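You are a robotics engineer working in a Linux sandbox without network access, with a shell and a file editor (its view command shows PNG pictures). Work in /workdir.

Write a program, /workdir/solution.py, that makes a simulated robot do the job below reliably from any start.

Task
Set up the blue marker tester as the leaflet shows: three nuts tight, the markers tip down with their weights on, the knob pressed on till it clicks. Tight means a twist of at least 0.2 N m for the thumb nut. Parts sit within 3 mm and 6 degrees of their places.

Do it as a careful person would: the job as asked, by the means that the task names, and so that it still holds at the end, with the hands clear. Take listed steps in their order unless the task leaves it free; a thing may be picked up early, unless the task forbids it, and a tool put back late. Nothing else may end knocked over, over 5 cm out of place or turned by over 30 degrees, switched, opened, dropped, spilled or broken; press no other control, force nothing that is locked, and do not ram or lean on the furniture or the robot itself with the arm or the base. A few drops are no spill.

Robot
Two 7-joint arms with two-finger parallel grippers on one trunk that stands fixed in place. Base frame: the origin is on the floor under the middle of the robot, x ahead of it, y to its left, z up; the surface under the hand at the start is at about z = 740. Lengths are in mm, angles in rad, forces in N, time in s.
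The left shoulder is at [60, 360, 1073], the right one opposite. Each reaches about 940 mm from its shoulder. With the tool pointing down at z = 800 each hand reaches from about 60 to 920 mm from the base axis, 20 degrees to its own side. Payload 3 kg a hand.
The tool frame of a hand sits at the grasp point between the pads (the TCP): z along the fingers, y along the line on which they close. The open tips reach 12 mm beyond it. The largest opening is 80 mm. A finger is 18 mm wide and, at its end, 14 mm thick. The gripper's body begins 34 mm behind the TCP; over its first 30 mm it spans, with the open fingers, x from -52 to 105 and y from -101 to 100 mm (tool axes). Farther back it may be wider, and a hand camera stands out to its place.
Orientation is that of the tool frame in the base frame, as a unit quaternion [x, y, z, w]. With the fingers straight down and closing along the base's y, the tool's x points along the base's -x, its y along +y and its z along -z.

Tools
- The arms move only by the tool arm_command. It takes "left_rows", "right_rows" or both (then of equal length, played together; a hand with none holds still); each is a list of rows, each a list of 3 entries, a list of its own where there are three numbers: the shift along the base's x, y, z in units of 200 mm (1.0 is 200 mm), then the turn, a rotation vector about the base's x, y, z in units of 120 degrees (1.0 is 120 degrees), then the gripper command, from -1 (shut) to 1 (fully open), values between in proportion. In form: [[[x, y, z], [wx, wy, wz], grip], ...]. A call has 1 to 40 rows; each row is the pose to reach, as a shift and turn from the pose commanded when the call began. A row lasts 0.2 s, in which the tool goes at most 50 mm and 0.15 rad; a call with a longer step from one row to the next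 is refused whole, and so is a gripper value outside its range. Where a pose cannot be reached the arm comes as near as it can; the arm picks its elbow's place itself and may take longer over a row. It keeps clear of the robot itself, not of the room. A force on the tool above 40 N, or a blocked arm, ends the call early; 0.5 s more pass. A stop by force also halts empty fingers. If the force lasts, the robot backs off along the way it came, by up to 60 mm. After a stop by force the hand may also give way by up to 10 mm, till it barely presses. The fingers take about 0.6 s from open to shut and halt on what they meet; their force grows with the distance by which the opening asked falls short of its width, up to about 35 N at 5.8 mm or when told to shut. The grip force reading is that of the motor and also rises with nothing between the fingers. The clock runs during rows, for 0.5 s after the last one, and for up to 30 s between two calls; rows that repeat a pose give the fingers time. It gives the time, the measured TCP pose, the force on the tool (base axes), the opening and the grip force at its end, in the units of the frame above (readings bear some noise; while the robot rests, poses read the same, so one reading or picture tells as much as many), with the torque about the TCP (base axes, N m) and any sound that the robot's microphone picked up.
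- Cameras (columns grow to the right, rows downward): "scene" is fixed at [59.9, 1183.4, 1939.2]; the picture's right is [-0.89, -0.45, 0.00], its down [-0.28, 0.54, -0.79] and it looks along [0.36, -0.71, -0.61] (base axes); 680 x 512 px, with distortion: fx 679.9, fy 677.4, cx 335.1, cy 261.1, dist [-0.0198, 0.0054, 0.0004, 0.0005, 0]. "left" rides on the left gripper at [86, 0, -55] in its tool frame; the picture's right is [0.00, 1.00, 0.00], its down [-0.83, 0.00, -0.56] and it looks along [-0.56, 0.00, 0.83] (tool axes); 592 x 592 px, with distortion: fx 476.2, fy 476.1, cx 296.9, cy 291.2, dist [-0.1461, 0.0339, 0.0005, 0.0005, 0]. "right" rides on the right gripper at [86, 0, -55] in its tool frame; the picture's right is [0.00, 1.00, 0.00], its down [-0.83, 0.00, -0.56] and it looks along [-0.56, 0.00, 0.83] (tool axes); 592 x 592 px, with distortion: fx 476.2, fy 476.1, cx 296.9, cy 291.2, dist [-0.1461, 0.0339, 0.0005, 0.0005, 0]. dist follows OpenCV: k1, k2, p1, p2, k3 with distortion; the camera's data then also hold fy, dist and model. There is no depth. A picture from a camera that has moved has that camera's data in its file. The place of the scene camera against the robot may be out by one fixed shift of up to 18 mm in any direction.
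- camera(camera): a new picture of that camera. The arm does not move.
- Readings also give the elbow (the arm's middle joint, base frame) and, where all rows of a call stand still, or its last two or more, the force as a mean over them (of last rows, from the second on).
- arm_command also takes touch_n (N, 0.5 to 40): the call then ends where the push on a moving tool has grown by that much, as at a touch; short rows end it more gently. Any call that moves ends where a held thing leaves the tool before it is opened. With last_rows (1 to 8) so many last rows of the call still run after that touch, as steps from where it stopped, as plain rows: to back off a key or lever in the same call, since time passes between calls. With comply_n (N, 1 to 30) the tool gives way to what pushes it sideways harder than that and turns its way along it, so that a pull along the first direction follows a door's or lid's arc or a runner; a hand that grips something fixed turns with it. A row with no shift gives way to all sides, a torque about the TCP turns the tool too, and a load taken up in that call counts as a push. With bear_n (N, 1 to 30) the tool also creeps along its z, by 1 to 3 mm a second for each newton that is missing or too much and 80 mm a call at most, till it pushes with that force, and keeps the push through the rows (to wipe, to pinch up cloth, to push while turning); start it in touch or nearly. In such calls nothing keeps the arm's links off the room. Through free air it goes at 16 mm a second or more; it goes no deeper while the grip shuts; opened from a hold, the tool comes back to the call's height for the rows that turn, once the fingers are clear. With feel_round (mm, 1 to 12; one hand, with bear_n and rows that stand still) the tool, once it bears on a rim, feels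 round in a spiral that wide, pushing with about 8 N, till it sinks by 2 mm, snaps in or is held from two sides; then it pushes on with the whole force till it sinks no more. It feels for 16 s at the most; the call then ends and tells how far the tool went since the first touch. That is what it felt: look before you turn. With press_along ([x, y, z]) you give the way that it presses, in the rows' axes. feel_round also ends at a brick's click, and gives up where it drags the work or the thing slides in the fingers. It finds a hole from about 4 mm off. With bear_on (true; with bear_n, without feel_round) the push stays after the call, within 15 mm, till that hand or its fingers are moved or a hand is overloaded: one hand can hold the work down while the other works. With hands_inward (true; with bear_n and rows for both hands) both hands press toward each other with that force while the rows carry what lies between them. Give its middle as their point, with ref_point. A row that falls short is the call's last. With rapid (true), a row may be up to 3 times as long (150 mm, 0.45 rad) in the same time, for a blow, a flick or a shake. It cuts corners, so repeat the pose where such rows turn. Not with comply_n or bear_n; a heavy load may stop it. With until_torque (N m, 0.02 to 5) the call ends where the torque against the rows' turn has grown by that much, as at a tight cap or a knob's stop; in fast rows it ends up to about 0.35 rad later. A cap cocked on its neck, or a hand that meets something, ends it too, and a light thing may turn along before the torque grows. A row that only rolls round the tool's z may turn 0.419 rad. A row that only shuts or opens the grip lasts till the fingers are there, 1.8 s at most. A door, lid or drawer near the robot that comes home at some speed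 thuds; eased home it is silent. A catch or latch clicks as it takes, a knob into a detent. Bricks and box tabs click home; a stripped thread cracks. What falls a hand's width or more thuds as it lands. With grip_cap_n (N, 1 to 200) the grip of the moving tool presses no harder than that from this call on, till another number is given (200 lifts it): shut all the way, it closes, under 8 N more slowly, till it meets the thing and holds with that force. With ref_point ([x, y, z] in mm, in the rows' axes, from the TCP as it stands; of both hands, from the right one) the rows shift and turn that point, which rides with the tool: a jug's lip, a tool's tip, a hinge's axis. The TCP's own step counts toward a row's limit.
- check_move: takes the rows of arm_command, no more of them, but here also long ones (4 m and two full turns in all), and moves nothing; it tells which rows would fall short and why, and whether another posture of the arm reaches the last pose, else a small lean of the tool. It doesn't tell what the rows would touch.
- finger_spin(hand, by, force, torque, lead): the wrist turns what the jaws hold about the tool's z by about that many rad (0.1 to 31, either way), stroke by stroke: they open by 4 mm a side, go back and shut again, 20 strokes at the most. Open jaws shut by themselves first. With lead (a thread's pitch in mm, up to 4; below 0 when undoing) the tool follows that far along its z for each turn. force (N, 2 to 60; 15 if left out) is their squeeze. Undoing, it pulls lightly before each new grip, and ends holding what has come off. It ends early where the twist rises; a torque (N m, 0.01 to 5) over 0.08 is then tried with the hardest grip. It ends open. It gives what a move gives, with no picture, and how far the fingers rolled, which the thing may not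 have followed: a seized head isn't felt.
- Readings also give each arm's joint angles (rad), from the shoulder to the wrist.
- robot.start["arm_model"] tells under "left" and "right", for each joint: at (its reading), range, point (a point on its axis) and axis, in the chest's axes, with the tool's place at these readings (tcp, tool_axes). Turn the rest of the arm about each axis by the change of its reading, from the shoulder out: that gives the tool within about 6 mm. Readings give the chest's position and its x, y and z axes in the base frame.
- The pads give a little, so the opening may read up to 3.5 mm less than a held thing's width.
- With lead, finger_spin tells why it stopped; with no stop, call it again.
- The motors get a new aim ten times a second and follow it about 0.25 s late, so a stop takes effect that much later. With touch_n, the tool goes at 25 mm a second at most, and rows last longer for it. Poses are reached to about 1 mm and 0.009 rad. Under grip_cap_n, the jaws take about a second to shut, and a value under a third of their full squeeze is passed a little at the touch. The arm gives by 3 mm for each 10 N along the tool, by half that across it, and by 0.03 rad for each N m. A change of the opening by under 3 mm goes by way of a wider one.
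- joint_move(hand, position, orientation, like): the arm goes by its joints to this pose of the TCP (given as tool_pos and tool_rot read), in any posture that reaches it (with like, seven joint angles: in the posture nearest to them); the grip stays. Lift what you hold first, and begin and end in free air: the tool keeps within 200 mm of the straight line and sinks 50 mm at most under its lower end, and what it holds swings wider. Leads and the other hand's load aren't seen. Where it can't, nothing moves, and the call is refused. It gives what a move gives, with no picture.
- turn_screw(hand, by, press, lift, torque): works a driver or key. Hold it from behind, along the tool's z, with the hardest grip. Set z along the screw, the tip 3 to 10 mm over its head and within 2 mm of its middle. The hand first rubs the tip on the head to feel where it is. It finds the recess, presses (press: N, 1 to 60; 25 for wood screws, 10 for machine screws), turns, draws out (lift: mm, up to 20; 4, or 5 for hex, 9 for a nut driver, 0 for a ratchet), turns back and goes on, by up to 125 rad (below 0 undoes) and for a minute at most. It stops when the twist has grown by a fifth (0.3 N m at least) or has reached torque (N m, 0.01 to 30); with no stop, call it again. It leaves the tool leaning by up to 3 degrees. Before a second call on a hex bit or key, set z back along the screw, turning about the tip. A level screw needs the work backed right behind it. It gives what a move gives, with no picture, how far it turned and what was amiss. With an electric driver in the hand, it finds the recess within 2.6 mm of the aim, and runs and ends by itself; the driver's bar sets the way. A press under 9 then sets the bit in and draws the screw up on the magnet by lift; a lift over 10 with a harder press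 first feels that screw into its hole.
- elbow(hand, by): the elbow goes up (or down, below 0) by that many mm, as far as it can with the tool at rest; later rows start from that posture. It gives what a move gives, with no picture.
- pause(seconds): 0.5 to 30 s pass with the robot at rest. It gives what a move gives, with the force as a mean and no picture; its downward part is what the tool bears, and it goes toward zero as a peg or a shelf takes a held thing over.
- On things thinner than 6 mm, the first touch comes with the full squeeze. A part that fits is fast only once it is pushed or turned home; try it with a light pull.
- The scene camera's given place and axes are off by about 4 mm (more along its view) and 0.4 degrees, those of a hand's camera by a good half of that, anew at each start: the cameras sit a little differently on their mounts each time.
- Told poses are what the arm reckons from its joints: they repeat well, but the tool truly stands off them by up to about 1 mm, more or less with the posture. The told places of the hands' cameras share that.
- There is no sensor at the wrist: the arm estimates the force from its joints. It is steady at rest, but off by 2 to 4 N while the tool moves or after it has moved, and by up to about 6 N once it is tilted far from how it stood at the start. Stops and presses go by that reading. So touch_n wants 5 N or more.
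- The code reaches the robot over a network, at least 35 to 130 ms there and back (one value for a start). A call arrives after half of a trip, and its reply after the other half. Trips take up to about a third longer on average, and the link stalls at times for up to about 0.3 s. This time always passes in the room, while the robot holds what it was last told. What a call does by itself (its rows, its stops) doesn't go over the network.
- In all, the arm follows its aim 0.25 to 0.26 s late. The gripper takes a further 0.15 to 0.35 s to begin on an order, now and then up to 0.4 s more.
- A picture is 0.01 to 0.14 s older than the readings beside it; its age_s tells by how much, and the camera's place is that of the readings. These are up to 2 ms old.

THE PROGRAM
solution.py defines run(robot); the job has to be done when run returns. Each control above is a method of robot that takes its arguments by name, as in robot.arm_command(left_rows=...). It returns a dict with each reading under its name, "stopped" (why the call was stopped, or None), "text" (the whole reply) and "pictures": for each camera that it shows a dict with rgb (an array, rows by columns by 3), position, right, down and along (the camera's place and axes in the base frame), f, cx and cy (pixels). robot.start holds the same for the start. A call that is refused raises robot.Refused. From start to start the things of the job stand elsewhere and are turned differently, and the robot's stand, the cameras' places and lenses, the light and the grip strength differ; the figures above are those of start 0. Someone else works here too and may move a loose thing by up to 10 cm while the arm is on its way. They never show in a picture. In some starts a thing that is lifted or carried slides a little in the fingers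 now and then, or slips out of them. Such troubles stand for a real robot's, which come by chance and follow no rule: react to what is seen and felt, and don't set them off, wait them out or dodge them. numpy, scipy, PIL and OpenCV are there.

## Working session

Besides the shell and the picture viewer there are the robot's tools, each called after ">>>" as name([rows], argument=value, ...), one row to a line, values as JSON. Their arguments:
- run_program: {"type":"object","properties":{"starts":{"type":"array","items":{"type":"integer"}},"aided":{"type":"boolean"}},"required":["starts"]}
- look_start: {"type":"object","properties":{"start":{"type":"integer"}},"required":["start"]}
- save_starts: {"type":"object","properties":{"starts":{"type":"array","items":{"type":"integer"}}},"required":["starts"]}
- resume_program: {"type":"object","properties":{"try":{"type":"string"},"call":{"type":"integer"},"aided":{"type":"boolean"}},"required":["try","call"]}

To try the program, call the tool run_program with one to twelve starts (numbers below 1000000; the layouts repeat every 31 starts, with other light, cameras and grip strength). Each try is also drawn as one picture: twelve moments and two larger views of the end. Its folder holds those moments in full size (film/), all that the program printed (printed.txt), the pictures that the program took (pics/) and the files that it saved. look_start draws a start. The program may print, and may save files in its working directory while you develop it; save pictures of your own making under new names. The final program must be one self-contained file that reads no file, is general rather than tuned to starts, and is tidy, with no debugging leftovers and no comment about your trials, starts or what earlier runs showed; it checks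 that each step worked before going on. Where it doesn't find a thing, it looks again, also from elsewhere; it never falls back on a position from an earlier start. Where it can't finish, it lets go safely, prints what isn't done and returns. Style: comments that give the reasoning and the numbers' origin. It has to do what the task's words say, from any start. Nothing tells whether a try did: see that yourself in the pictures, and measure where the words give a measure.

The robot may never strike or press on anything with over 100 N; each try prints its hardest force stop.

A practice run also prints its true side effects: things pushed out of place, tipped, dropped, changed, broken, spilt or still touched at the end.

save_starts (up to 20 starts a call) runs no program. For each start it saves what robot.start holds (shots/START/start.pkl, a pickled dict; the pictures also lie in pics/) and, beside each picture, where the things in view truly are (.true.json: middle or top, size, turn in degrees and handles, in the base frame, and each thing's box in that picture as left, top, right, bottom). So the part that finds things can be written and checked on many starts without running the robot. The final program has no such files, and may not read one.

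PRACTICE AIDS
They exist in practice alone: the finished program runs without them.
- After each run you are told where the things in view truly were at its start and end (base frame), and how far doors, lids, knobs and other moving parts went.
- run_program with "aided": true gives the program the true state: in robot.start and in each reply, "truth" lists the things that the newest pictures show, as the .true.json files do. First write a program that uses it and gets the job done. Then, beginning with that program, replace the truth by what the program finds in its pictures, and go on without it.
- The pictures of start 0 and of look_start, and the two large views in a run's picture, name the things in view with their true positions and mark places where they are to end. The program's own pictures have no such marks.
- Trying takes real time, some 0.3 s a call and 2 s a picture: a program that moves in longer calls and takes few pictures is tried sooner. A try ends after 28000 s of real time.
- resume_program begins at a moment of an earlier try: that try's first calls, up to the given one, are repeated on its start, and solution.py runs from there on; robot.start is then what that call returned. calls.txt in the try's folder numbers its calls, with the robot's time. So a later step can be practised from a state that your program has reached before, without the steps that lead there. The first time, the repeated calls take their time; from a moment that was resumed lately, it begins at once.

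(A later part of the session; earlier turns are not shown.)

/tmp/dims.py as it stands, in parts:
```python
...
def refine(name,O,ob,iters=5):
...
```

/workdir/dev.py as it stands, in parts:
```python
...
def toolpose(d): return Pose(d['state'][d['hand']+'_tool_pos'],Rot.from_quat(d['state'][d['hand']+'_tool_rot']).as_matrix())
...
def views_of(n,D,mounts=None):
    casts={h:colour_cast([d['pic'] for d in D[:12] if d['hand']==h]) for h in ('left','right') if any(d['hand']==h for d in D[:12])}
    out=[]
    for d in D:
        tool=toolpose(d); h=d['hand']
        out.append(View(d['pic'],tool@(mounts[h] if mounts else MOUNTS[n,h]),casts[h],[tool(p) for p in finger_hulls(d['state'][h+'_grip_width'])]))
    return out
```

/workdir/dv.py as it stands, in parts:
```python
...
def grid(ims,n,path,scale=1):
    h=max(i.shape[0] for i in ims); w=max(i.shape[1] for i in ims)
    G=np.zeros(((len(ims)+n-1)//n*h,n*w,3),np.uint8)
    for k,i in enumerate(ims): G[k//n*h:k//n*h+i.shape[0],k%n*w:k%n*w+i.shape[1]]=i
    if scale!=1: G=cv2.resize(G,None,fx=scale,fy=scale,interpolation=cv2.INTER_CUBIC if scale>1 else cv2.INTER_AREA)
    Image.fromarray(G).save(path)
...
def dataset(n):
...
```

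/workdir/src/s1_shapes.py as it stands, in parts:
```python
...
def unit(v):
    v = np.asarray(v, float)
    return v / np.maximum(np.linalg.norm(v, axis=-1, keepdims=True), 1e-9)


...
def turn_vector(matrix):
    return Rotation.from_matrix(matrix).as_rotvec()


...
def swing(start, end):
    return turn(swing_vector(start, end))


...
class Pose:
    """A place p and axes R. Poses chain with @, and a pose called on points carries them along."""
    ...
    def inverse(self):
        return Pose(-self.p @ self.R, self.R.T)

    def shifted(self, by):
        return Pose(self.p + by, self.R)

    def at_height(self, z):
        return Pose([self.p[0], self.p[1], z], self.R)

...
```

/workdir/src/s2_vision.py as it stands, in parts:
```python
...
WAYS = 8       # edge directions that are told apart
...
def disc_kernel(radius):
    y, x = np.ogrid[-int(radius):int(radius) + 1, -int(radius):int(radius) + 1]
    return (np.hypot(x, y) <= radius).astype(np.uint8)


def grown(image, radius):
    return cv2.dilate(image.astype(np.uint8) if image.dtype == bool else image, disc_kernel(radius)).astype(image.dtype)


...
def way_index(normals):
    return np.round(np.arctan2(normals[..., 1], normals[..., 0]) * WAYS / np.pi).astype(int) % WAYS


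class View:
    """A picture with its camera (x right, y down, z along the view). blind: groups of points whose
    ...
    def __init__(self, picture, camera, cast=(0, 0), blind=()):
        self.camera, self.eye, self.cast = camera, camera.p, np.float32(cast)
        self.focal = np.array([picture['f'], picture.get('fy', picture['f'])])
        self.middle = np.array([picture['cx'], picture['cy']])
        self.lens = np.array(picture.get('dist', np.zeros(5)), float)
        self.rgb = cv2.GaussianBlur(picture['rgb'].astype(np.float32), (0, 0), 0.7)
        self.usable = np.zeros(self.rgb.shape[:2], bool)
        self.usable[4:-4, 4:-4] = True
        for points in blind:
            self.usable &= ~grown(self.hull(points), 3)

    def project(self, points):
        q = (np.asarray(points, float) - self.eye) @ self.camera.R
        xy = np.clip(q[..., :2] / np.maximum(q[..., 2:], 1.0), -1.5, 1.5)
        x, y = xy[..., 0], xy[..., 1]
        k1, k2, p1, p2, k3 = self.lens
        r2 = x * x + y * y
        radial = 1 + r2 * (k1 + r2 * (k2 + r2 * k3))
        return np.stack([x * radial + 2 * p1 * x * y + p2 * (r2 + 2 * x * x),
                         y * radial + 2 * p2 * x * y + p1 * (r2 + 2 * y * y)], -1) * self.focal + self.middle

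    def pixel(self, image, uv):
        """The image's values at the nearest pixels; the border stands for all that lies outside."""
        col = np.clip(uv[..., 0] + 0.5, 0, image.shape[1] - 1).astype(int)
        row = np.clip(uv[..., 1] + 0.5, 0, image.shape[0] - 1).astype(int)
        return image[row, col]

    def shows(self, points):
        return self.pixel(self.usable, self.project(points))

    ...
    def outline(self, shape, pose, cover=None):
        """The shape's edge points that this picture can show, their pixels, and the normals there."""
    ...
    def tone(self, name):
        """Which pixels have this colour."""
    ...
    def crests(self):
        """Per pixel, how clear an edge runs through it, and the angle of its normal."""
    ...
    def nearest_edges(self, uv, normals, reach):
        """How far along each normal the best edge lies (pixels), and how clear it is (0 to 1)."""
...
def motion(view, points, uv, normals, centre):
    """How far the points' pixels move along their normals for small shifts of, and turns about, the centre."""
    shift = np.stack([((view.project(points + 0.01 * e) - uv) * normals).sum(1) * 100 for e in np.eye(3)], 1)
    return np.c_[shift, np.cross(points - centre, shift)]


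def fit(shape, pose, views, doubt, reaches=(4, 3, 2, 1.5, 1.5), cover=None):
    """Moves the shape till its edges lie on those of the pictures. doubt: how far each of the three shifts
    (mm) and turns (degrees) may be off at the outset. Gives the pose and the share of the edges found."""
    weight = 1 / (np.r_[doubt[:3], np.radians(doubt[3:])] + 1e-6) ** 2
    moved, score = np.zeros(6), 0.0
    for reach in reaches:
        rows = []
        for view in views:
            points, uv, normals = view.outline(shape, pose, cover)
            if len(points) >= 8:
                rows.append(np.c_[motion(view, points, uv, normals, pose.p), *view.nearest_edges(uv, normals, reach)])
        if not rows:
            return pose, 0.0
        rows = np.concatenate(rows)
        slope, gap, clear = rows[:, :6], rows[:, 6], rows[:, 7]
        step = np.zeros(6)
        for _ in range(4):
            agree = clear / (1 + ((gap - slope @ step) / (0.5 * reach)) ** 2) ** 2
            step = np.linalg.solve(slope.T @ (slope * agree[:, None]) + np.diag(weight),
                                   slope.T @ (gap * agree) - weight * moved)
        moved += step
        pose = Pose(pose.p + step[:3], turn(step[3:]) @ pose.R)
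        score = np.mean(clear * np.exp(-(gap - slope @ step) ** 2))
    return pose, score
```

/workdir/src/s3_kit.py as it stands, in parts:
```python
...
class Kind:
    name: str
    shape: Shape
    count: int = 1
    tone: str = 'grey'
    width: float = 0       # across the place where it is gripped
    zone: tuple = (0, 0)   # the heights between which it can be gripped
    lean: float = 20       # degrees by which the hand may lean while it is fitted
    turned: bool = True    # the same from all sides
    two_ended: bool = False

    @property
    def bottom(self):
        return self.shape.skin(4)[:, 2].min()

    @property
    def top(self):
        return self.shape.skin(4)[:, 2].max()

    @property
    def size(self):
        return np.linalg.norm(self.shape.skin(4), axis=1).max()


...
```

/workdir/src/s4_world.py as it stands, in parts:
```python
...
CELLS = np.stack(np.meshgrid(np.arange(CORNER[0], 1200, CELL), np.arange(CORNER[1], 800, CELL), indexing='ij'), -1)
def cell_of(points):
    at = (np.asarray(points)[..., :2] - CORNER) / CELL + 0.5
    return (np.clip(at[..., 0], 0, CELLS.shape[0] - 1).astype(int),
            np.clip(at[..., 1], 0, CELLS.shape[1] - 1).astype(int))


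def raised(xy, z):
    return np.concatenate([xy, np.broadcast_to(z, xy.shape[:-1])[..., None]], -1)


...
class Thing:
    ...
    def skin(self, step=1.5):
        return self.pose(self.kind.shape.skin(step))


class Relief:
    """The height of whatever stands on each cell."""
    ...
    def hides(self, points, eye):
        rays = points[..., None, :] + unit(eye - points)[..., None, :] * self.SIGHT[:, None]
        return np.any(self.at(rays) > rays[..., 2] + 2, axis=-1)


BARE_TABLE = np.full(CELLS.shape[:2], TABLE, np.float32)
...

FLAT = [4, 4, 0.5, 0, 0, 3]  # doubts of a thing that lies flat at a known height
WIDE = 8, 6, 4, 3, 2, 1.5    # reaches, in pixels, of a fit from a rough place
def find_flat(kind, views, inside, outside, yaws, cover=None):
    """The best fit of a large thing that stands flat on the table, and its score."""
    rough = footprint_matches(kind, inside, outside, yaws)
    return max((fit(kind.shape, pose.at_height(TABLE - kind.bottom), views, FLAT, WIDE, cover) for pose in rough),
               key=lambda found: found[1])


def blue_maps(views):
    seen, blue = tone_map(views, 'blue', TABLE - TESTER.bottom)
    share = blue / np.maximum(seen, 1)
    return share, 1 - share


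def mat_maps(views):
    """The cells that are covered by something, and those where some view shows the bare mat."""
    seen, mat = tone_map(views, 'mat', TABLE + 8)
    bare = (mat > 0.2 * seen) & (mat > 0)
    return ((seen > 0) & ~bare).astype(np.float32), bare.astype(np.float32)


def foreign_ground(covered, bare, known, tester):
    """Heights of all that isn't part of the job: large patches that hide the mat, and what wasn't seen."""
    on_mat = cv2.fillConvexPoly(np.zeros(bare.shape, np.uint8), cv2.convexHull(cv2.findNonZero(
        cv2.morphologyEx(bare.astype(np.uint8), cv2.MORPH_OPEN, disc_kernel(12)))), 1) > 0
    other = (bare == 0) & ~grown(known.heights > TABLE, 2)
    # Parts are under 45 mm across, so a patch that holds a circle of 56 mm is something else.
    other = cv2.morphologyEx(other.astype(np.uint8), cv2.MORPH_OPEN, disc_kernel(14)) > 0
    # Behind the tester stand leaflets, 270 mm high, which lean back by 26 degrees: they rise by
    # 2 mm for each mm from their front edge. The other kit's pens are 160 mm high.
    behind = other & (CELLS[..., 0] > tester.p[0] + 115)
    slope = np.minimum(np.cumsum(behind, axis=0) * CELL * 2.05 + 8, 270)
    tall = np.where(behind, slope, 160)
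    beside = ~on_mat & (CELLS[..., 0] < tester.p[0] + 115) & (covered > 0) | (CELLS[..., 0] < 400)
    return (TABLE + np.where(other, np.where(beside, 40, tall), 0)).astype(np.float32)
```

View /workdir/v/a.png

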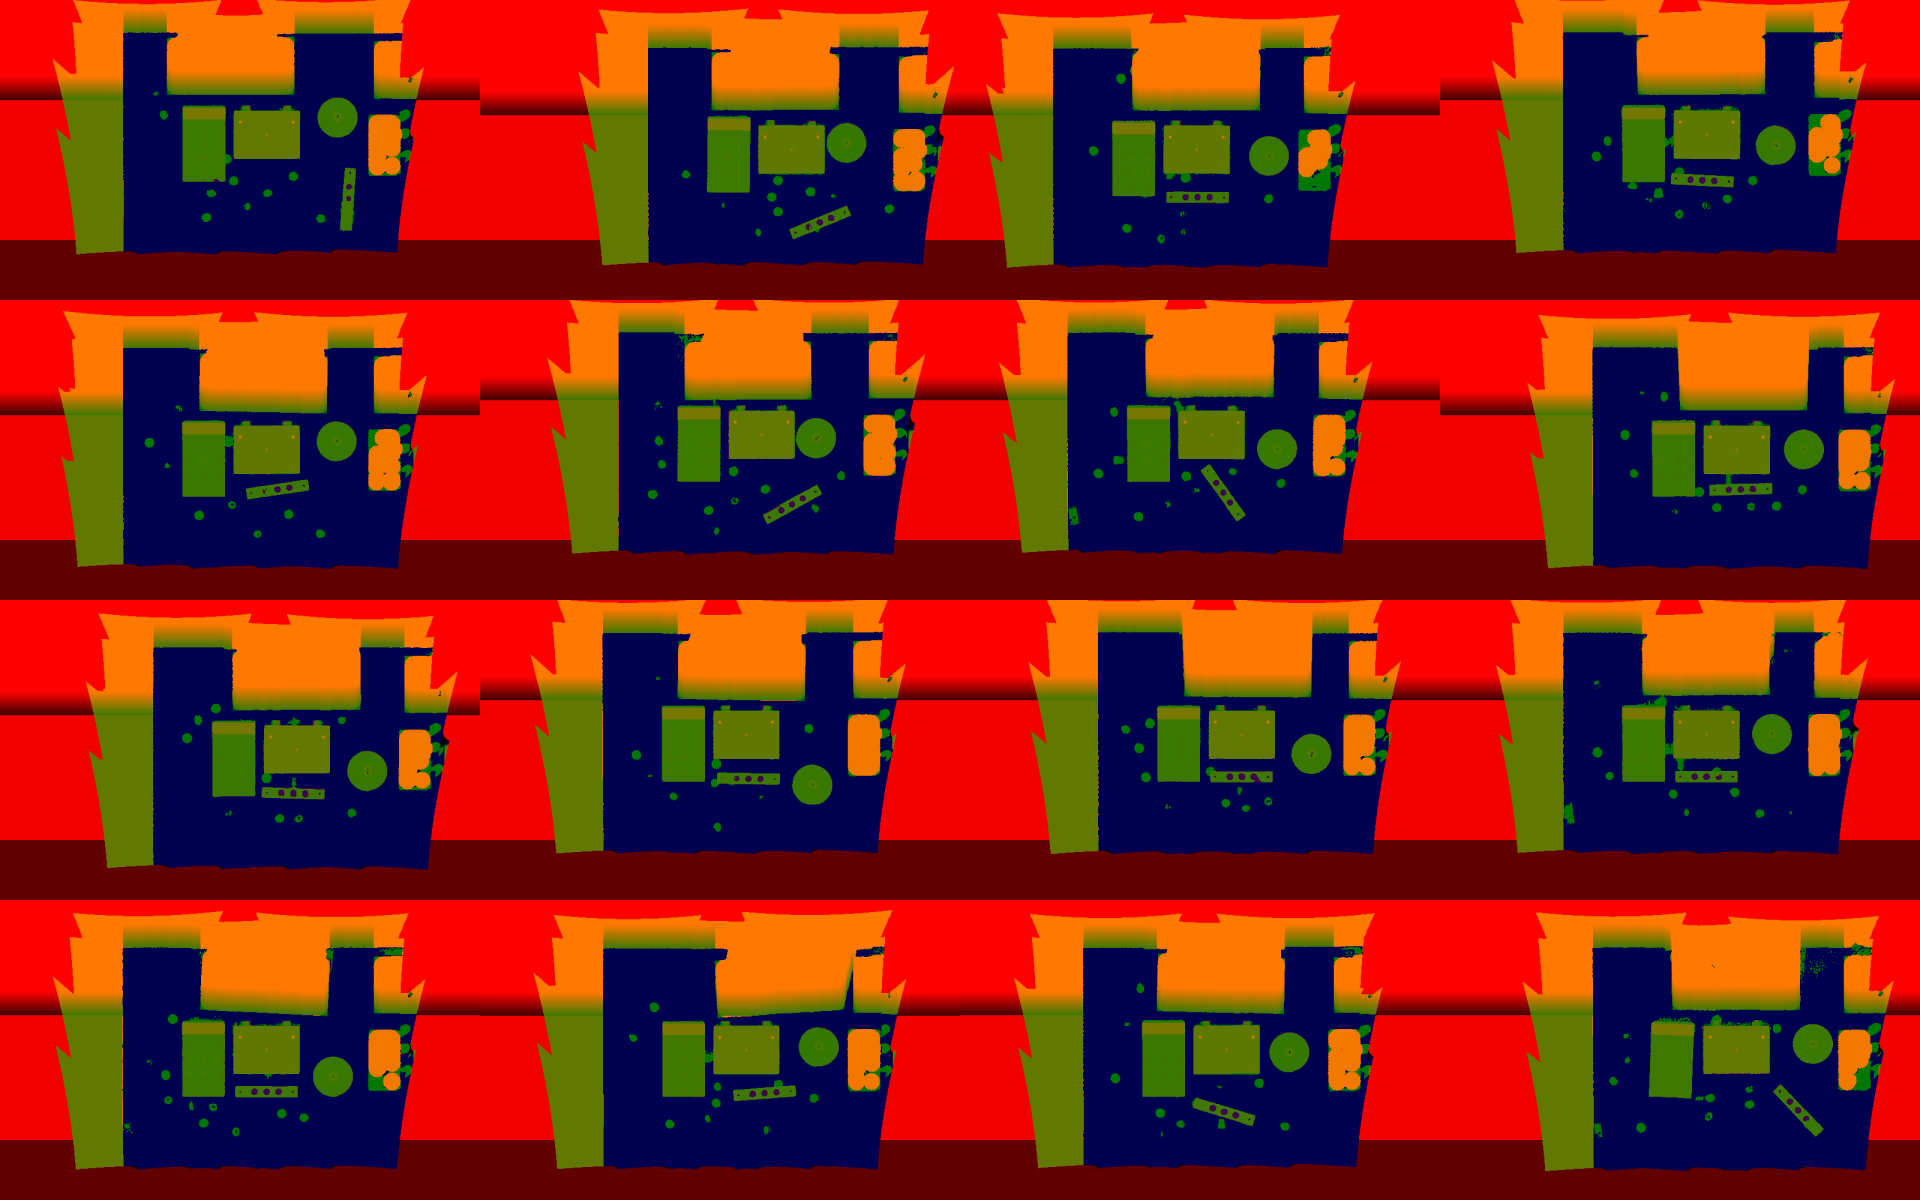

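```bash
cd /workdir; python - <<'E'
s=open('src/s2_vision.py').read()
s=s.replace('''    def project(self, points):''','''    def closer(self, centre, reach, density=1.4):
        """The part within reach mm of a point, as a view of its own with that many pixels to the mm."""
        zoom = density * np.linalg.norm(centre - self.eye) / self.focal[0]
        half = int(reach * density)
        corner = np.c_[zoom * np.eye(2), half - zoom * self.project(centre)]
        part = View.__new__(View)
        part.camera, part.eye, part.cast, part.lens = self.camera, self.eye, self.cast, self.lens
        part.focal, part.middle = self.focal * zoom, corner @ np.r_[self.middle, 1]
        smooth = cv2.GaussianBlur(self.rgb, (0, 0), 0.7 * np.sqrt(max(zoom ** -2 - 1, 0.01)))
        part.rgb = cv2.warpAffine(smooth, corner, (2 * half, 2 * half), borderMode=cv2.BORDER_REPLICATE)
        part.usable = cv2.warpAffine(self.usable.astype(np.uint8), corner, (2 * half, 2 * half)) > 0
        part.usable[[0, -1]] = part.usable[:, [0, -1]] = False
        return part

    def project(self, points):''')
s=s.replace('''            if len(points) >= 8:
                rows.append(np.c_[motion(view, points, uv, normals, pose.p), *view.nearest_edges(uv, normals, reach)])
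''','''            if len(points) >= 8:
                # Neighbouring points share their errors, so a view weighs as 30 points at the most.
                rows.append(np.c_[motion(view, points, uv, normals, pose.p), *view.nearest_edges(uv, normals, reach),
                                  np.full(len(points), min(1, 30 / len(points)))])
''')
s=s.replace("slope, gap, clear = rows[:, :6], rows[:, 6], rows[:, 7]","slope, (gap, clear, share) = rows[:, :6], rows[:, 6:].T")
s=s.replace("agree = clear / (1","agree = share * clear / (1")
open('src/s2_vision.py','w').write(s)
s=open('src/s4_world.py').read()
s=s.replace("FLAT = [4, 4, 0.5, 0, 0, 3]","FLAT = [4, 4, 0, 0, 0, 3]  ")
s=s.replace("""    other = (bare == 0) & ~grown(known.heights > TABLE, 2)
""","""    other = cv2.medianBlur((bare == 0).astype(np.uint8), 9).astype(bool) & ~grown(known.heights > TABLE, 2)
""")
s=s.replace("""    other = cv2.morphologyEx(other.astype(np.uint8), cv2.MORPH_OPEN, disc_kernel(14)) > 0
""","""    cores = cv2.erode(other.astype(np.uint8), disc_kernel(14))
    other = grown(cv2.morphologyEx(cores, cv2.MORPH_CLOSE, disc_kernel(20)), 15) > 0
""")
open('src/s4_world.py','w').write(s)
E
cat > src/s5_search.py <<'E'


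# ---------------------------------------------------------------- finding small parts

CHANCE = 0.4  # how well an edge of a wrong guess matches a cluttered picture


def sphere_of_axes(step=15):
    axes = []
    for tilt in np.radians(np.arange(0, 181, step)):
        for a in np.linspace(0, 2 * np.pi, max(1, round(360 / step * np.sin(tilt))), endpoint=False):
            axes.append([np.sin(tilt) * np.cos(a), np.sin(tilt) * np.sin(a), np.cos(tilt)])
    return np.array(axes)


AXES = sphere_of_axes()


def underside(kind, axes):
    """How far a turned part reaches below its middle when its axis points these ways."""
    r, h = kind.shape.bodies[0].outline.T
    up = np.asarray(axes)[..., 2:]
    return np.max(r * np.sqrt(np.maximum(1 - up ** 2, 0)) - h * up, axis=-1)


def explained(view, things, relief):
    """The pixels at which the edges of things that are already known lie."""
    mask = np.zeros(view.usable.shape, np.uint8)
    for thing in things:
        points, ways = thing.kind.shape.edges(thing.pose, view.eye)
        shown = view.shows(points) & ~relief.hides(points + 3 * UP, view.eye)
        ends = view.project(points[shown, None] + ways[shown, None] * thing.kind.shape.step * [[-0.6], [0.6]])
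        cv2.polylines(mask, list(ends.round().astype(np.int32)), False, 1)
    return grown(mask > 0, 2.3)


def busy_spots(views, things, relief, zone):
    """Places in the zone round which the views agree on edges that no known thing accounts for."""
    floor = cv2.morphologyEx(relief.heights, cv2.MORPH_OPEN, disc_kernel(6))
    points = raised(CELLS[zone], floor[zone] + 12)
    total, count = np.zeros((2,) + zone.shape, np.float32)
    for view in views:
        strays = cv2.GaussianBlur(view.crests[0] ** 3 * ~explained(view, things, relief), (0, 0), 1.2)
        uv = view.project(points)
        shown = view.pixel(view.usable, uv)
        shown[shown] = ~relief.hides(points[shown], view.eye)
        total[zone] += shown * np.minimum(view.pixel(strays, uv), 0.3)
        count[zone] += shown
    kernel = disc_kernel(8).astype(np.float32)
    busy = cv2.GaussianBlur(cv2.filter2D(total, -1, kernel) / (cv2.filter2D(count, -1, kernel) + kernel.sum() / 2), (0, 0), 1.5)
    rows, cols = np.nonzero((busy == grown(busy, 6)) & (busy > 0.015) & zone)
    order = np.argsort(-busy[rows, cols])
    return raised(CELLS[rows, cols], floor[rows, cols] + 12)[order], busy[rows, cols][order]


def best_views(views, centre, relief, count=5):
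    """The nearest of the views that show a place well."""
    probes = centre + 9 * np.r_[np.eye(3), -np.eye(3)[:2]]
    worth = [np.mean(view.shows(probes) & ~relief.hides(probes, view.eye)) ** 2 / np.linalg.norm(view.eye - centre)
             for view in views]
    return [views[i] for i in np.argsort(worth)[::-1][:count] if worth[i] > 0.25 * max(worth)]


class Site:
    """What the views show round one place, made ready for trying parts on it."""

    def __init__(self, views, centre, things, relief, reach):
        self.centre, self.relief = np.array(centre, float), relief
        self.views = [view.closer(self.centre, reach + 30) for view in best_views(views, self.centre, relief)]
        near = [thing for thing in things if np.linalg.norm(thing.pose.p - centre) < thing.kind.size + reach + 80]
        self.taken = [explained(view, near, relief) for view in self.views]
        self.ridges = [self.ridge_stack(view, taken) for view, taken in zip(self.views, self.taken)]
        heights = relief.at(self.centre + 13 * AXES)
        self.floors = np.unique(np.round(np.percentile(heights[heights < heights.min() + 22], [5, 95])))

    @staticmethod
    def ridge_stack(view, taken):
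        """Per edge direction and pixel: what an edge there adds to a guess."""
        clear, angle = view.crests
        stack = []
        for way in range(WAYS):
            fitting = clear * np.clip((np.cos(2 * (angle - way * np.pi / WAYS)) - 0.4) / 0.45, 0, 1)
            near = np.maximum(grown(fitting, 1), 0.7 * grown(fitting, 2.3)) - CHANCE
            stack.append(np.where(taken, np.minimum(near, 0.1), near) * view.usable)
        return np.array(stack, np.float32)

    def tone_share(self, tone, pose=None, kind=None):
        """The share of a part's pixels (or of those round the centre) that have the tone."""
        points = self.centre + 6 * AXES if pose is None else pose(0.8 * kind.shape.skin(4))
        hits = [view.pixel(view.tone(tone), view.project(points))[view.shows(points) & ~self.relief.hides(points, view.eye)]
                for view in self.views]
        return np.concatenate(hits + [[False]]).mean()

    def guesses(self, kind, reach, axes=AXES, count=6):
        """The best poses on a grid of places and axes, each resting on a floor that there is here."""
        steps = np.arange(-reach, reach + 0.1, 1.5)
        shifts = np.array(list(itertools.product(steps, steps, self.floors - self.floors[0])))
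        centres = raised(np.tile(self.centre[:2], (len(axes), 1)), self.floors[0] + underside(kind, axes))
        edges, counted = kind.shape.aspects
        scores = np.zeros((len(axes), len(shifts)), np.float32)
        for view, ridges in zip(self.views, self.ridges):
            sight = unit(view.eye - centres)
            cosine = np.clip((sight * axes).sum(1), -1, 1)
            across = unit(sight - cosine[:, None] * axes)
            frames = np.stack([across, np.cross(axes, across), axes], 1)
            aspect = np.round(np.degrees(np.arccos(cosine)) / 10).astype(int)
            points, ways = edges[aspect, :, :3] @ frames + centres[:, None], edges[aspect, :, 3:] @ frames
            uv = view.project(points)
            way = way_index(view.normals(points, ways, uv))
            shown = counted[aspect] & ~self.relief.hides(points + 3 * UP, view.eye)
            size = ridges.shape[1]
            at = way * size ** 2 + uv.round().astype(int) @ [1, size]
            moves = (view.project(self.centre + shifts) - view.project(self.centre)).round().astype(int) @ [1, size]
            for i in range(len(axes)):
                scores[i] += ridges.take(at[i, shown[i], None] + moves, mode='clip').sum(0)
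        poses, best = [], scores.max(1)
        while len(poses) < count and best.max() > -np.inf:
            i = np.argmax(best)
            poses.append(Pose(centres[i] + shifts[np.argmax(scores[i])], swing(UP, axes[i])))
            best[axes @ axes[i] > np.cos(np.radians(25))] = -np.inf
        return poses

    def merit(self, kind, pose):
        """By how many mm of edge per view a pose matches better than chance."""
        total = 0.0
        for view, taken in zip(self.views, self.taken):
            points, uv, normals = view.outline(kind.shape, pose, Lifted(self.relief))
            if len(points):
                gap, clear = view.nearest_edges(uv, normals, 2)
                match = clear * np.exp(-(gap / 1.5) ** 2) - CHANCE
                total += np.where(view.pixel(taken, uv), np.minimum(match, 0.1), match).sum()
        return total * kind.shape.step / max(len(self.views), 1)

    def identify(self, kind, reach):
        """The best pose of a part of this kind here, and its merit."""
        found = []
        for guess in self.guesses(kind, reach):
            pose = fit(kind.shape, guess, self.views, [2, 2, 1, 8, 8, 8], (3, 2, 2, 1.5), Lifted(self.relief))[0]
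            found.append((self.merit(kind, pose), pose))
        return max(found, key=lambda entry: entry[0])


class Lifted:
    def __init__(self, relief):
        self.relief = relief

    def hides(self, points, eye):
        return self.relief.hides(points + 3 * UP, eye)
E
cat > /tmp/d.py <<'E'
import sys; sys.path.insert(0,'/workdir')
from dev import *
NAMES={'thrust ring':'ring','thumb nut':'nut','guide bush':'bush','load weight':'weight','speed knob':'knob'}
def big(n):
    import os
    D,th,T=dataset(n); V=views_of(n,D[:12])
    te,s1=find_flat(TESTER,V,*blue_maps(V),range(-10,11,5))
    things=[Thing(TESTER,te)]
    cov,bare=mat_maps(V)
    for kind,yaws in ((BOARD,range(-8,9,4)),(DISC,[0]),(BAR,range(0,180,4))):
        known=Relief(BARE_TABLE,things); free=known.heights==TABLE
        p,s=find_flat(kind,V,cov*free,np.maximum(bare,0.7*~free).astype(np.float32),yaws,known); things.append(Thing(kind,p))
    known=Relief(BARE_TABLE,things); g=foreign_ground(cov,bare,known,te)
    b=things[1].pose
    for at in PILLAR_PEGS[1:]: things.append(Thing(PILLAR,b@Pose([*at,35])))
    for at in RACK_HOLES: things.append(Thing(MARKER,b@Pose([*at,70])))
    return [(t.kind.name,t.pose.p,t.pose.R) for t in things],g
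if __name__=='__main__':
    from multiprocessing import Pool
    cv2.setNumThreads(1)
    pickle.dump(Pool(2).map(big,range(31)),open('/workdir/big.pkl','wb'))
E
export OMP_NUM_THREADS=1; time python /tmp/d.py
cat > /tmp/e.py <<'E'
import sys; sys.path.insert(0,'/workdir')
from dev import *
NAMES={'thrust ring':'ring','thumb nut':'nut','guide bush':'bush','load weight':'weight','speed knob':'knob'}
BIG=pickle.load(open('/workdir/big.pkl','rb'))
for n in map(int,sys.argv[1:]):
    D,th,T=dataset(n); V=views_of(n,D[:12]); t=time.time()
    things=[Thing(globals()[k.upper()],Pose(p,R)) for k,p,R in BIG[n][0]]; g=BIG[n][1]
    rel=Relief(g,things); zone=~grown(g>TABLE,5)
    sp,b=busy_spots(V,things,rel,zone); print('==',n,len(sp),f'{time.time()-t:.1f}s')
    for c,bb in zip(sp[:22],b):
        tr=[x for x in th if x['name'] in NAMES and np.linalg.norm(np.array(x['centre'])[:2]-c[:2])<20]
        t=time.time(); site=Site(V,c,things,rel,9); s=''
        for k in SMALL_KINDS:
            ts=site.tone_share(k.tone)
            if ts>0.1 and site.views:
                m,p=site.identify(k,9); s+=f' | {k.name} {m:.0f} c{site.tone_share(k.tone,p,k):.2f} T{p.tilt:.0f} {np.round(p.p-(tr[0]["centre"] if tr else 0),1)}'
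        print(f'{bb:.3f}',c[:2],[(NAMES[x['name']],round(x['tilt']),np.round(c-x['centre'])[:2].tolist()) for x in tr],len(site.views),s,f'{time.time()-t:.1f}s')
E
python /tmp/e.py 22 6
```

```text
== 22 40 1.8s
0.146 [860.  60.] [('bush', 180, [1.0, 2.0])] 4  | bush 35 c0.92 T179 [ 0.6  0.5 -0.7] | weight 14 c0.91 T179 [ 0.3  2.3 -0.8] 0.7s
0.138 [614. 236.] [('bush', 0, [1.0, 2.0])] 5  | bush 75 c0.99 T1 [-0.4 -1.   0.1] | weight 21 c0.95 T163 [2.  2.3 1.6] 0.8s
0.115 [646.  -4.] [('weight', 90, [-1.0, 0.0])] 5  | bush -14 c0.86 T79 [-0.   3.1  1.9] | weight 0 c0.94 T93 [-0.2  0.   0.1] 0.8s
0.114 [694.  32.] [('bush', 37, [-1.0, -8.0])] 5  | bush 31 c0.99 T37 [ 0.1  0.7 -1.8] | weight -9 c0.98 T150 [-0.1 -1.2 -2.1] 0.8s
0.112 [920. 276.] [('weight', 0, [9.0, 2.0])] 5  | bush -49 c0.70 T13 [ 1.8 -2.3  3.1] | weight 32 c0.61 T2 [ 0.3 -0.8  0.1] 0.8s
0.111 [490. -18.] [('weight', 0, [0.0, 3.0])] 2  | bush 22 c0.83 T176 [-0.3  1.4  0.8] | weight 57 c0.87 T10 [0.2 1.7 3.2] 0.3s
0.109 [690. 274.] [('nut', 0, [0.0, 0.0])] 5  | nut 76 c0.99 T1 [ 0.4 -0.4  0.1] 0.4s
0.107 [552.  20.] [('nut', 0, [0.0, 0.0])] 4  | nut 59 c0.99 T1 [ 0.3 -0.2  0.9] 0.3s
0.098 [ 558. -182.] [('nut', 0, [0.0, 2.0])] 3  | nut 48 c0.99 T1 [-0.4  0.8 -0.4] 0.2s
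0.096 [ 486. -264.] [] 2  | knob 69 c1.00 T1 [ 487.2 -266.6  748.4] 0.2s
0.084 [ 634. -120.] [('ring', 0, [7.0, 4.0])] 5  | ring 38 c0.89 T179 [-0.4  0.6  0.8] 0.4s
0.070 [776. 126.] [] 3  | bush -38 c0.96 T89 [778.9 124.4 764.1] | weight -29 c0.94 T14 [786.  119.8 766.7] 0.5s
0.067 [842. 124.] [] 3  | bush 6 c0.86 T92 [835.6 115.2 763.9] | weight 21 c1.00 T88 [833.7 116.6 763. ] 0.5s
0.067 [ 678. -146.] [] 5  | bush 2 c0.00 T85 [ 683.9 -148.8  753.7] | weight 1 c0.00 T172 [ 682.1 -144.9  754.6] 0.6s
0.061 [ 838. -112.] [] 3  0.0s
0.057 [812.  26.] [] 3  0.1s
0.056 [774. 170.] [] 4  | bush -42 c0.94 T107 [770.5 179.3 767. ] | weight -35 c1.00 T174 [770.  161.2 764.2] 0.7s
0.054 [ 836. -182.] [] 2  | bush -10 c0.60 T88 [ 833.9 -173.1  753.9] | weight -19 c0.52 T93 [ 826.6 -173.8  752.9] 0.3s
0.047 [820. 196.] [] 4  | bush -22 c0.57 T57 [825.1 186.7 757.3] | weight -20 c0.45 T74 [822.1 187.1 755.9] 0.6s
0.044 [838.  -2.] [] 2  | bush -28 c0.32 T88 [837.4   1.5 757.9] | weight -19 c0.24 T89 [838.2   3.2 757.1] 0.4s
0.039 [1076. -348.] [] 2  0.0s
0.038 [ 794. -176.] [] 5  0.1s
== 6 40 1.7s
0.154 [730. 240.] [('bush', 0, [1.0, 0.0])] 5  | bush 68 c0.99 T0 [-1.8  0.1 -0.9] | weight 16 c0.97 T176 [-1.  -0.9 -0.4] 0.9s
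0.148 [578. 158.] [('nut', 90, [-2.0, 1.0])] 5  | nut 14 c0.99 T89 [-1.6  0.1  0.5] 0.4s
0.126 [486.   4.] [('bush', 0, [0.0, 1.0])] 2  | bush 59 c0.99 T1 [-1.6 -0.7 -0.2] | weight 39 c0.96 T165 [-0.4 -3.7  1.9] 0.3s
0.117 [532. 102.] [('weight', 0, [0.0, 3.0])] 3  | bush -26 c0.79 T176 [-0.9  0.1  1.1] | weight 45 c0.80 T1 [-1.  -1.5 -1.1] 0.5s
0.114 [734.  34.] [('weight', 31, [11.0, -5.0])] 5  | bush -58 c0.97 T29 [ 0.5  1.1 -1.8] | weight -7 c0.96 T29 [ 0.5 -1.3 -2.5] 0.9s
0.113 [676. 276.] [('nut', 0, [-3.0, -1.0])] 5  | nut 63 c1.00 T3 [-2.1 -0.1 -0.2] 0.4s
0.111 [630.   2.] [('ring', 35, [3.0, 0.0])] 5  | ring 32 c0.97 T37 [-1.2 -1.  -1.7] 0.4s
0.109 [844. 124.] [] 3  | bush 23 c0.99 T92 [836.1 124.4 763.9] | weight 15 c1.00 T93 [833.7 122.5 763.1] 0.5s
0.109 [846.  74.] [] 3  | bush 25 c0.70 T93 [838.9  83.  753.9] | weight -2 c0.97 T92 [836.9  74.9 753. ] 0.5s
0.105 [514. -90.] [('weight', 0, [0.0, -1.0])] 3  | bush -32 c0.76 T174 [-0.4 -0.6  1.1] | weight 15 c0.78 T3 [-0.6 -0.1 -0.1] 0.5s
0.103 [ 598. -244.] [] 4  | nut 54 c1.00 T1 [ 596.7 -244.3  748.1] 0.3s
0.102 [ 536. -156.] [] 2  | knob 48 c1.00 T1 [ 535.8 -159.6  749.3] 0.2s
0.093 [776. 124.] [] 2  | bush -30 c1.00 T76 [785.3 125.8 770.8] | weight -14 c1.00 T93 [781.9 126.5 763. ] 0.3s
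0.082 [812.  36.] [] 5  | bush -35 c0.30 T74 [817.4  43.2 754.7] | weight -19 c0.18 T107 [812.6  30.7 756.1] 0.8s
0.079 [774. 168.] [] 5  | bush -38 c1.00 T102 [782.6 162.  767.2] | weight -20 c1.00 T77 [784.  161.7 766.1] 0.9s
0.074 [836.   4.] [] 2  | bush -11 c0.19 T94 [831.4   8.6 753.9] | weight -3 c0.19 T88 [826.9   5.5 753. ] 0.4s
0.072 [ 836. -112.] [] 3  | bush -0 c0.21 T87 [ 833.5 -118.   753.9] | weight -6 c0.16 T94 [ 826.5 -120.7  753. ] 0.5s
0.070 [836. -64.] [] 3  | bush 3 c0.15 T86 [833.2 -64.2 753.9] | weight -2 c0.20 T89 [826.  -67.2 753. ] 0.5s
0.068 [ 676. -146.] [] 5  | bush 4 c0.00 T87 [ 683.5 -151.1  753.8] | weight 3 c0.00 T91 [ 681.9 -150.6  752.7] 0.7s
0.063 [ 830. -196.] [] 2  | bush -13 c0.37 T77 [ 821.9 -189.8  754.8] | weight 6 c0.45 T91 [ 821.  -186.1  753. ] 0.3s
0.055 [752. -86.] [] 3  0.1s
0.054 [ 796. -176.] [] 5  0.1s
real	2m27.584s
user	4m29.028s
sys	0m1.622s
```

```bash
cd /workdir; python - <<'E'
s=open('src/s5_search.py').read()
a=s.index("    def identify(self")
s=s[:a]+'''    def refine(self, kind, pose):
        """Fits a pose. One that comes near standing or lying flat is taken to do so, on the nearest floor."""
        pose = fit(kind.shape, pose, self.views, [2, 2, 0.7, 8, 8, 8], (3, 2, 2, 1.5), self.relief)[0]
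        flat = 90 * round(pose.tilt / 90)
        if abs(pose.tilt - flat) > 9:
            return pose
        axis = unit(pose.axis * ([1, 1, 0] if flat == 90 else UP))
        middles = self.floors + underside(kind, axis)
        pose = Pose(pose.p, swing(UP, axis)).at_height(middles[np.argmin(np.abs(middles - pose.p[2]))])
        return fit(kind.shape, pose, self.views, [2, 2, 0, 0, 0, 8], (2, 1.5, 1.5), self.relief)[0]

    def sunk(self, kind, pose):
        """The share of a part that would lie inside other things."""
        points = pose(kind.shape.skin(4))
        return np.mean(self.solid[cell_of(points)] > points[:, 2] + 3)

    def identify(self, kind, reach):
        """The best pose of a part of this kind here, and its merit."""
        poses = [self.refine(kind, guess) for guess in self.guesses(kind, reach)]
        return max(((self.merit(kind, pose) - 400 * self.sunk(kind, pose), pose) for pose in poses),
                   key=lambda entry: entry[0])
'''
s=s.replace("Lifted(self.relief)","self.relief").replace("relief.hides(points + 3 * UP, view.eye)","relief.hides(points, view.eye)")
s=s.replace("        heights = relief.at(self.centre","        self.solid = cv2.erode(relief.heights, disc_kernel(1))\n        heights = relief.at(self.centre")
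open('src/s5_search.py','w').write(s)
s=open('src/s4_world.py').read()
s=s.replace("rays[..., 2] + 2,","rays[..., 2] + 4,")
open('src/s4_world.py','w').write(s)
E
cat > /tmp/e.py <<'E'
import sys; sys.path.insert(0,'/workdir')
from dev import *
NAMES={'thrust ring':'ring','thumb nut':'nut','guide bush':'bush','load weight':'weight','speed knob':'knob'}
BIG=pickle.load(open('/workdir/big.pkl','rb'))
def one(n):
    D,th,T=dataset(n); V=views_of(n,D[:12]); t=time.time()
    things=[Thing(globals()[k.upper()],Pose(p,R)) for k,p,R in BIG[n][0]]; g=BIG[n][1]
    rel=Relief(g,things); zone=~grown(g>TABLE,5)
    sp,b=busy_spots(V,things,rel,zone); out=[]
    for c,bb in zip(sp[:26],b):
        site=Site(V,c,things,rel,12)
        for k in SMALL_KINDS:
            ts=site.tone_share(k.tone)
            if ts>0.1 and site.views:
                m,p=site.identify(k,12); out.append((k.name,m,site.tone_share(k.tone,p,k),bb,p.p,p.R,len(site.views)))
    return n,out,[x for x in th if x['name'] in NAMES],T
if __name__=='__main__':
    from multiprocessing import Pool
    cv2.setNumThreads(1)
    pickle.dump(Pool(2).map(one,range(31)),open('/tmp/small.pkl','wb'))
E
cat > /tmp/f.py <<'E'
import sys; sys.path.insert(0,'/workdir')
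from dev import *
NAMES={'thrust ring':'ring','thumb nut':'nut','guide bush':'bush','load weight':'weight','speed knob':'knob'}
for n,out,th,T in pickle.load(open('/tmp/small.pkl','rb')):
    out=sorted(out,key=lambda o:-(o[1]+60*o[2]+300*o[3])); got=[]; rest=[]
    for o in out:
        if any(np.linalg.norm(o[4]-g[4])<17 for g in got): continue
        (got if sum(g[0]==o[0] for g in got)<globals()[o[0].upper()].count else rest).append(o)
    s=''
    for x in th:
        g=[g for g in got if g[0]==NAMES[x['name']] and np.linalg.norm(g[4]-x['centre'])<4]
        if not g: s+=f" MISS {x['name']} {x['centre']} T{x['tilt']:.0f} {[(o[0],round(o[1]),(o[4]-x['centre']).round(),round(Pose(o[4],o[5]).tilt)) for o in out if np.linalg.norm(o[4]-x['centre'])<20]}"
        else:
            t=Pose(g[0][4],g[0][5]).tilt
            if g[0][0]=='ring': t=min(t,180-t)
            if abs(t-x['tilt'])>7: s+=f" TILT {g[0][0]} {x['tilt']:.0f}->{t:.0f}"
    for g in got:
        t=Pose(g[4],g[5]).tilt
        if not any(np.linalg.norm(g[4]-x['centre'])<6 for x in th) and (t>1 or g[0] not in('nut','knob') or g[4][0]>T[0]+60): s+=f" ?{g[0]} {g[4].round()} T{t:.0f} m{g[1]:.0f}"
    f=lambda o:f'{o[0]} {o[1]:.0f} {o[2]:.2f} {o[3]:.2f}'
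    print(n,len(got),'worst',f(got[-1]),'| rest',f(rest[0]) if rest else '',(rest[0][4]-T).round() if rest else '',s)
E
export OMP_NUM_THREADS=1; time python /tmp/e.py; python /tmp/f.py
```

```text
0 11 worst weight -14 0.68 0.11 | rest weight -45 0.94 0.08 [ 36. 215.  -8.]  TILT nut 0->20
1 11 worst weight 7 0.72 0.10 | rest weight -56 1.00 0.08 [ 20. 224. -12.] 
2 11 worst weight 31 0.76 0.11 | rest weight -64 0.97 0.06 [ 45. 211.  -5.] 
3 11 worst weight 1 0.73 0.10 | rest bush 13 0.50 0.09 [111. 191. -16.] 
4 11 worst weight 28 0.80 0.10 | rest weight -40 0.99 0.08 [ 30. 226.  -8.]  MISS load weight [424.0, 49.0, 754.0] T0 [('weight', 28, array([2., 3., 3.]), 16), ('bush', -13, array([-1., -1.,  4.]), 167)]
5 11 worst nut 1 0.99 0.12 | rest weight -45 0.99 0.07 [ 33. 214. -11.]  MISS guide bush [798.0, -188.0, 755.0] T0 [('bush', 8, array([-4., -0.,  2.]), 15), ('weight', 3, array([-3., -4.,  1.]), 164)] TILT nut 0->13
6 11 worst bush -64 1.00 0.09 | rest weight -48 1.00 0.09 [ 32. 217. -17.]  MISS guide bush [556.0, 70.0, 753.0] T90 [] ?bush [780. 135. 770.] T90 m-64
7 11 worst weight 13 0.67 0.11 | rest weight -37 0.99 0.09 [ 35. 216. -14.]  TILT bush 0->13 ?knob [ 762. -260.  749.] T0 m71 ?nut [484.  78. 749.] T12 m54
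8 11 worst weight 8 0.69 0.11 | rest weight -55 0.97 0.07 [ 31. 212. -12.] 
9 11 worst weight 4 0.70 0.10 | rest weight -66 1.00 0.07 [ 28. 217.  -7.] 
10 11 worst bush -0 0.61 0.08 | rest weight 11 0.69 0.11 [ 94. 345. -26.]  MISS guide bush [529.0, -49.0, 755.0] T0 [('weight', 32, array([-3., -5.,  2.]), 164), ('bush', 30, array([-4., -4.,  3.]), 17)] MISS load weight [844.0, 206.0, 754.0] T0 [('weight', 11, array([-0., -1., -0.]), 0), ('bush', -60, array([-2., -3.,  1.]), 0)] TILT nut 0->10 ?bush [852.  38. 764.] T90 m-0
11 11 worst weight -13 0.65 0.11 | rest weight -51 0.93 0.07 [ 37. 271. -16.] 
12 11 worst bush -14 1.00 0.11 | rest bush -55 0.99 0.08 [ 14. 210. -10.] 
13 11 worst weight 17 0.89 0.08 | rest weight -40 0.97 0.07 [ 35. 214. -14.]  ?knob [ 805. -253.  749.] T0 m43
14 11 worst weight 1 0.66 0.08 | rest weight -45 0.96 0.06 [ 35. 215.  -8.] 
15 11 worst ring -20 0.83 0.10 | rest weight -50 1.00 0.09 [ 47. 213.  -7.]  MISS thrust ring [800.0, 71.0, 748.0] T15 [('ring', -20, array([3., 1., 3.]), 156), ('weight', -19, array([ 8., -0., 10.]), 119), ('bush', -61, array([ 4.,  0., 10.]), 164)] TILT nut 0->21
16 11 worst weight -15 0.87 0.11 | rest weight -41 0.94 0.07 [ 35. 211. -14.] 
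17 11 worst weight 15 0.94 0.09 | rest weight -20 0.67 0.07 [104. 173. -17.] 
18 11 worst weight 1 0.70 0.09 | rest weight 8 0.36 0.06 [106. 190. -17.] 
19 11 worst weight 8 0.71 0.10 | rest weight -30 0.99 0.07 [ 33. 228. -11.]  TILT bush 0->12
20 11 worst weight -0 0.81 0.12 | rest bush -35 0.96 0.05 [ 35. 263. -10.] 
21 11 worst weight 17 0.74 0.09 | rest weight -40 0.95 0.07 [ 35. 212.  -8.] 
22 11 worst weight -2 0.94 0.11 | rest weight -50 0.95 0.06 [ 20. 270. -14.]  TILT weight 0->10
23 11 worst weight 21 0.79 0.11 | rest weight -42 1.00 0.08 [ 26. 234. -17.] 
24 11 worst weight -10 0.82 0.12 | rest bush -19 0.20 0.12 [-176.  266.  -25.]  TILT bush 0->12
25 11 worst weight -25 0.92 0.09 | rest weight -52 1.00 0.06 [ 35. 229.  -7.] 
26 11 worst bush -5 0.96 0.12 | rest weight -48 0.92 0.08 [ 35. 216.  -8.]  MISS thrust ring [843.0, 219.0, 745.0] T0 [('ring', 14, array([-2., -1.,  3.]), 10)] TILT bush 0->16 TILT weight 0->9 TILT nut 0->11 ?nut [ 584. -195.  753.] T58 m7
27 11 worst weight 1 0.65 0.10 | rest bush -59 0.91 0.06 [ 32. 283.  -6.]  ?nut [815. 222. 747.] T0 m33
28 11 worst weight 10 0.72 0.10 | rest weight -56 1.00 0.07 [ 31. 220. -16.] 
29 11 worst weight -3 0.79 0.11 | rest weight -59 0.99 0.08 [ 32. 209.  -6.]  MISS thrust ring [479.0, 12.0, 745.0] T0 [('ring', 54, array([-2., -2.,  3.]), 9), ('weight', 17, array([-2.,  1.,  9.]), 0), ('bush', -26, array([-3., -2., 10.]), 180)] MISS load weight [507.0, -100.0, 754.0] T0 [('weight', 5, array([-2.,  2.,  3.]), 10), ('bush', -25, array([-1.,  7.,  3.]), 17)]
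30 11 worst weight -57 0.96 0.09 | rest bush -55 0.79 0.08 [332. 251.  -9.]  MISS load weight [537.0, -69.0, 753.0] T90 [] TILT nut 0->12 ?knob [ 773. -324.  749.] T0 m21 ?weight [728.  29. 768.] T64 m-57
real	3m46.963s
user	7m18.262s
sys	0m4.663s
```

```bash
cd /workdir; python - <<'E'
s=open('src/s4_world.py').read()
s=s.replace('''def blue_maps(views):''','''class Group:
    """Several things that are fitted as one, round the point centre."""

    def __init__(self, things, centre):
        self.members = [(thing.kind.shape, thing.pose.shifted(-centre)) for thing in things]

    def edges(self, pose, eye):
        return map(np.concatenate, zip(*(shape.edges(pose @ place, eye) for shape, place in self.members)))


def steady(views, things, cover):
    """Cameras point about 0.2 degrees off, which is 1.5 mm from the height of a survey. Each view is
    turned till the known things lie right in it, so that the views agree about the small parts."""
    for view in views:
        off = fit(Group(things, view.eye), Pose(view.eye), [view], [0.4, 0.4, 0.4, 0.2, 0.2, 0.2], (4, 3, 2, 1.5), cover)[0]
        view.camera = Pose(view.eye) @ off.inverse() @ view.camera


def blue_maps(views):''')
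open('src/s4_world.py','w').write(s)
s=open('src/s2_vision.py').read()
s=s.replace("self.camera, self.eye, self.cast = camera, camera.p, np.float32(cast)","self.camera, self.cast = camera, np.float32(cast)")
s=s.replace("part.camera, part.eye, part.cast, part.lens = self.camera, self.eye, self.cast, self.lens","part.camera, part.cast, part.lens = self.camera, self.cast, self.lens")
s=s.replace("    def closer(self","    @property\n    def eye(self):\n        return self.camera.p\n\n    def closer(self")
open('src/s2_vision.py','w').write(s)
E
cat > /tmp/g.py <<'E'
import sys; sys.path.insert(0,'/workdir')
from dev import *
NAMES={'thrust ring':'ring','thumb nut':'nut','guide bush':'bush','load weight':'weight','speed knob':'knob'}
BIG=pickle.load(open('/workdir/big.pkl','rb'))
ims=[]
for n,c in ((6,(556,70,753)),(30,(537,-69,753)),(3,(811,101,760)),(26,(843,219,745)),(15,(800,71,748)),(25,(863,-303,753))):
    D,th,T=dataset(n); V=views_of(n,D[:12]); t=time.time(); c=np.array(c,float)
    things=[Thing(globals()[k.upper()],Pose(p,R)) for k,p,R in BIG[n][0]]; g=BIG[n][1]
    rel=Relief(g,things); c0=[v.camera for v in V]
    steady(V,things[:4],rel)
    for t in things[:4]:
        t.pose,s=fit(t.kind.shape,t.pose,V,FLAT,cover=rel); print(f'{s:.2f}',end=' ')
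    print(n,np.array([np.degrees(turn_vector(toolpose(d).R.T@v.camera.R@a.R.T@toolpose(d).R)) for d,v,a in zip(D,V,c0)])[[0,2,4,6,8,10,1,3,5,7,9,11]].T)
    zone=~grown(g>TABLE,5)
    sp,b=busy_spots(V,things,rel,zone); i=np.argmin(np.linalg.norm(sp-c,axis=1)); print(i,sp[i]-c,b[i])
    site=Site(V,c,things,rel,12); row=[]
    for v,t in list(zip(site.views,site.taken))[:4]:
        a=(255*(v.rgb/np.percentile(v.rgb,99)).clip(0,1)**.7).astype(np.uint8); e=np.stack([v.crests[0]*255,v.crests[0]*255*~t,v.tone('grey')*90],-1).astype(np.uint8)
        row+=[a,e]
    ims+=row+[row[0]*0]*(8-len(row))
grid(ims,8,'v/a.png',2)
E
python /tmp/g.py
```

```text
0.48 0.48 0.76 0.61 6 [[ 0.02  0.03  0.07 -0.01 -0.04 -0.   -0.03  0.07 -0.01 -0.08  0.11  0.12]
 [ 0.01 -0.05 -0.02  0.05 -0.41 -0.28  0.04 -0.02 -0.09 -0.01 -0.3  -0.14]
 [ 0.04  0.04 -0.01  0.05  0.14  0.04  0.02  0.04 -0.1  -0.02  0.13  0.08]]
3 [-24.  32.  -1.] 0.12001958
0.51 0.45 0.53 0.50 30 [[ 0.01 -0.01 -0.02 -0.06 -0.08 -0.1   0.01  0.08  0.02  0.08 -0.07  0.01]
 [-0.34 -0.14 -0.2  -0.   -0.02 -0.01  0.11  0.12  0.03  0.15  0.07  0.01]
 [-0.12  0.02 -0.05 -0.   -0.05 -0.06 -0.06 -0.09 -0.05 -0.03  0.02 -0.01]]
6 [  3. -19.  -1.] 0.12540627
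0.52 0.50 0.82 0.67 3 [[-0.01 -0.06 -0.11 -0.09 -0.18 -0.13 -0.03 -0.08  0.   -0.07 -0.04 -0.04]
 [-0.02 -0.04 -0.03  0.   -0.11 -0.08 -0.06 -0.   -0.04 -0.11 -0.05 -0.09]
 [ 0.03 -0.01  0.02 -0.01 -0.15 -0.08  0.04 -0.02  0.03 -0.02 -0.05 -0.11]]
11 [-1. 15. -8.] 0.09074922
0.41 0.44 0.74 0.65 26 [[-0.17 -0.11 -0.1  -0.17 -0.13 -0.04  0.03 -0.02  0.06 -0.02 -0.07  0.05]
 [-0.02  0.03  0.04 -0.03 -0.08  0.13  0.02 -0.06  0.    0.02 -0.16 -0.29]
 [-0.17  0.01  0.04 -0.05 -0.08 -0.07  0.04 -0.01 -0.04 -0.01  0.03 -0.03]]
2 [-3. -1.  7.] 0.12476301
0.55 0.63 0.80 0.61 15 [[-0.01 -0.05 -0.04 -0.14 -0.07 -0.07 -0.02  0.04  0.05  0.   -0.05 -0.09]
 [-0.25 -0.29 -0.26 -0.28 -0.1  -0.19 -0.02  0.03 -0.02 -0.07 -0.01 -0.03]
 [-0.11 -0.03 -0.02 -0.1  -0.06 -0.05 -0.05  0.01  0.02  0.03 -0.02 -0.07]]
9 [18.  1.  4.] 0.10140577
0.53 0.61 0.76 0.66 25 [[ 0.01  0.01 -0.04  0.03  0.06  0.01 -0.03 -0.07  0.03 -0.    0.03  0.  ]
 [-0.01  0.02  0.03  0.06 -0.    0.03 -0.05 -0.02 -0.06 -0.05 -0.12 -0.06]
 [-0.03  0.    0.    0.05  0.05  0.02  0.05 -0.   -0.01  0.04  0.03 -0.01]]
10 [-1.  1. -1.] 0.09119004
```

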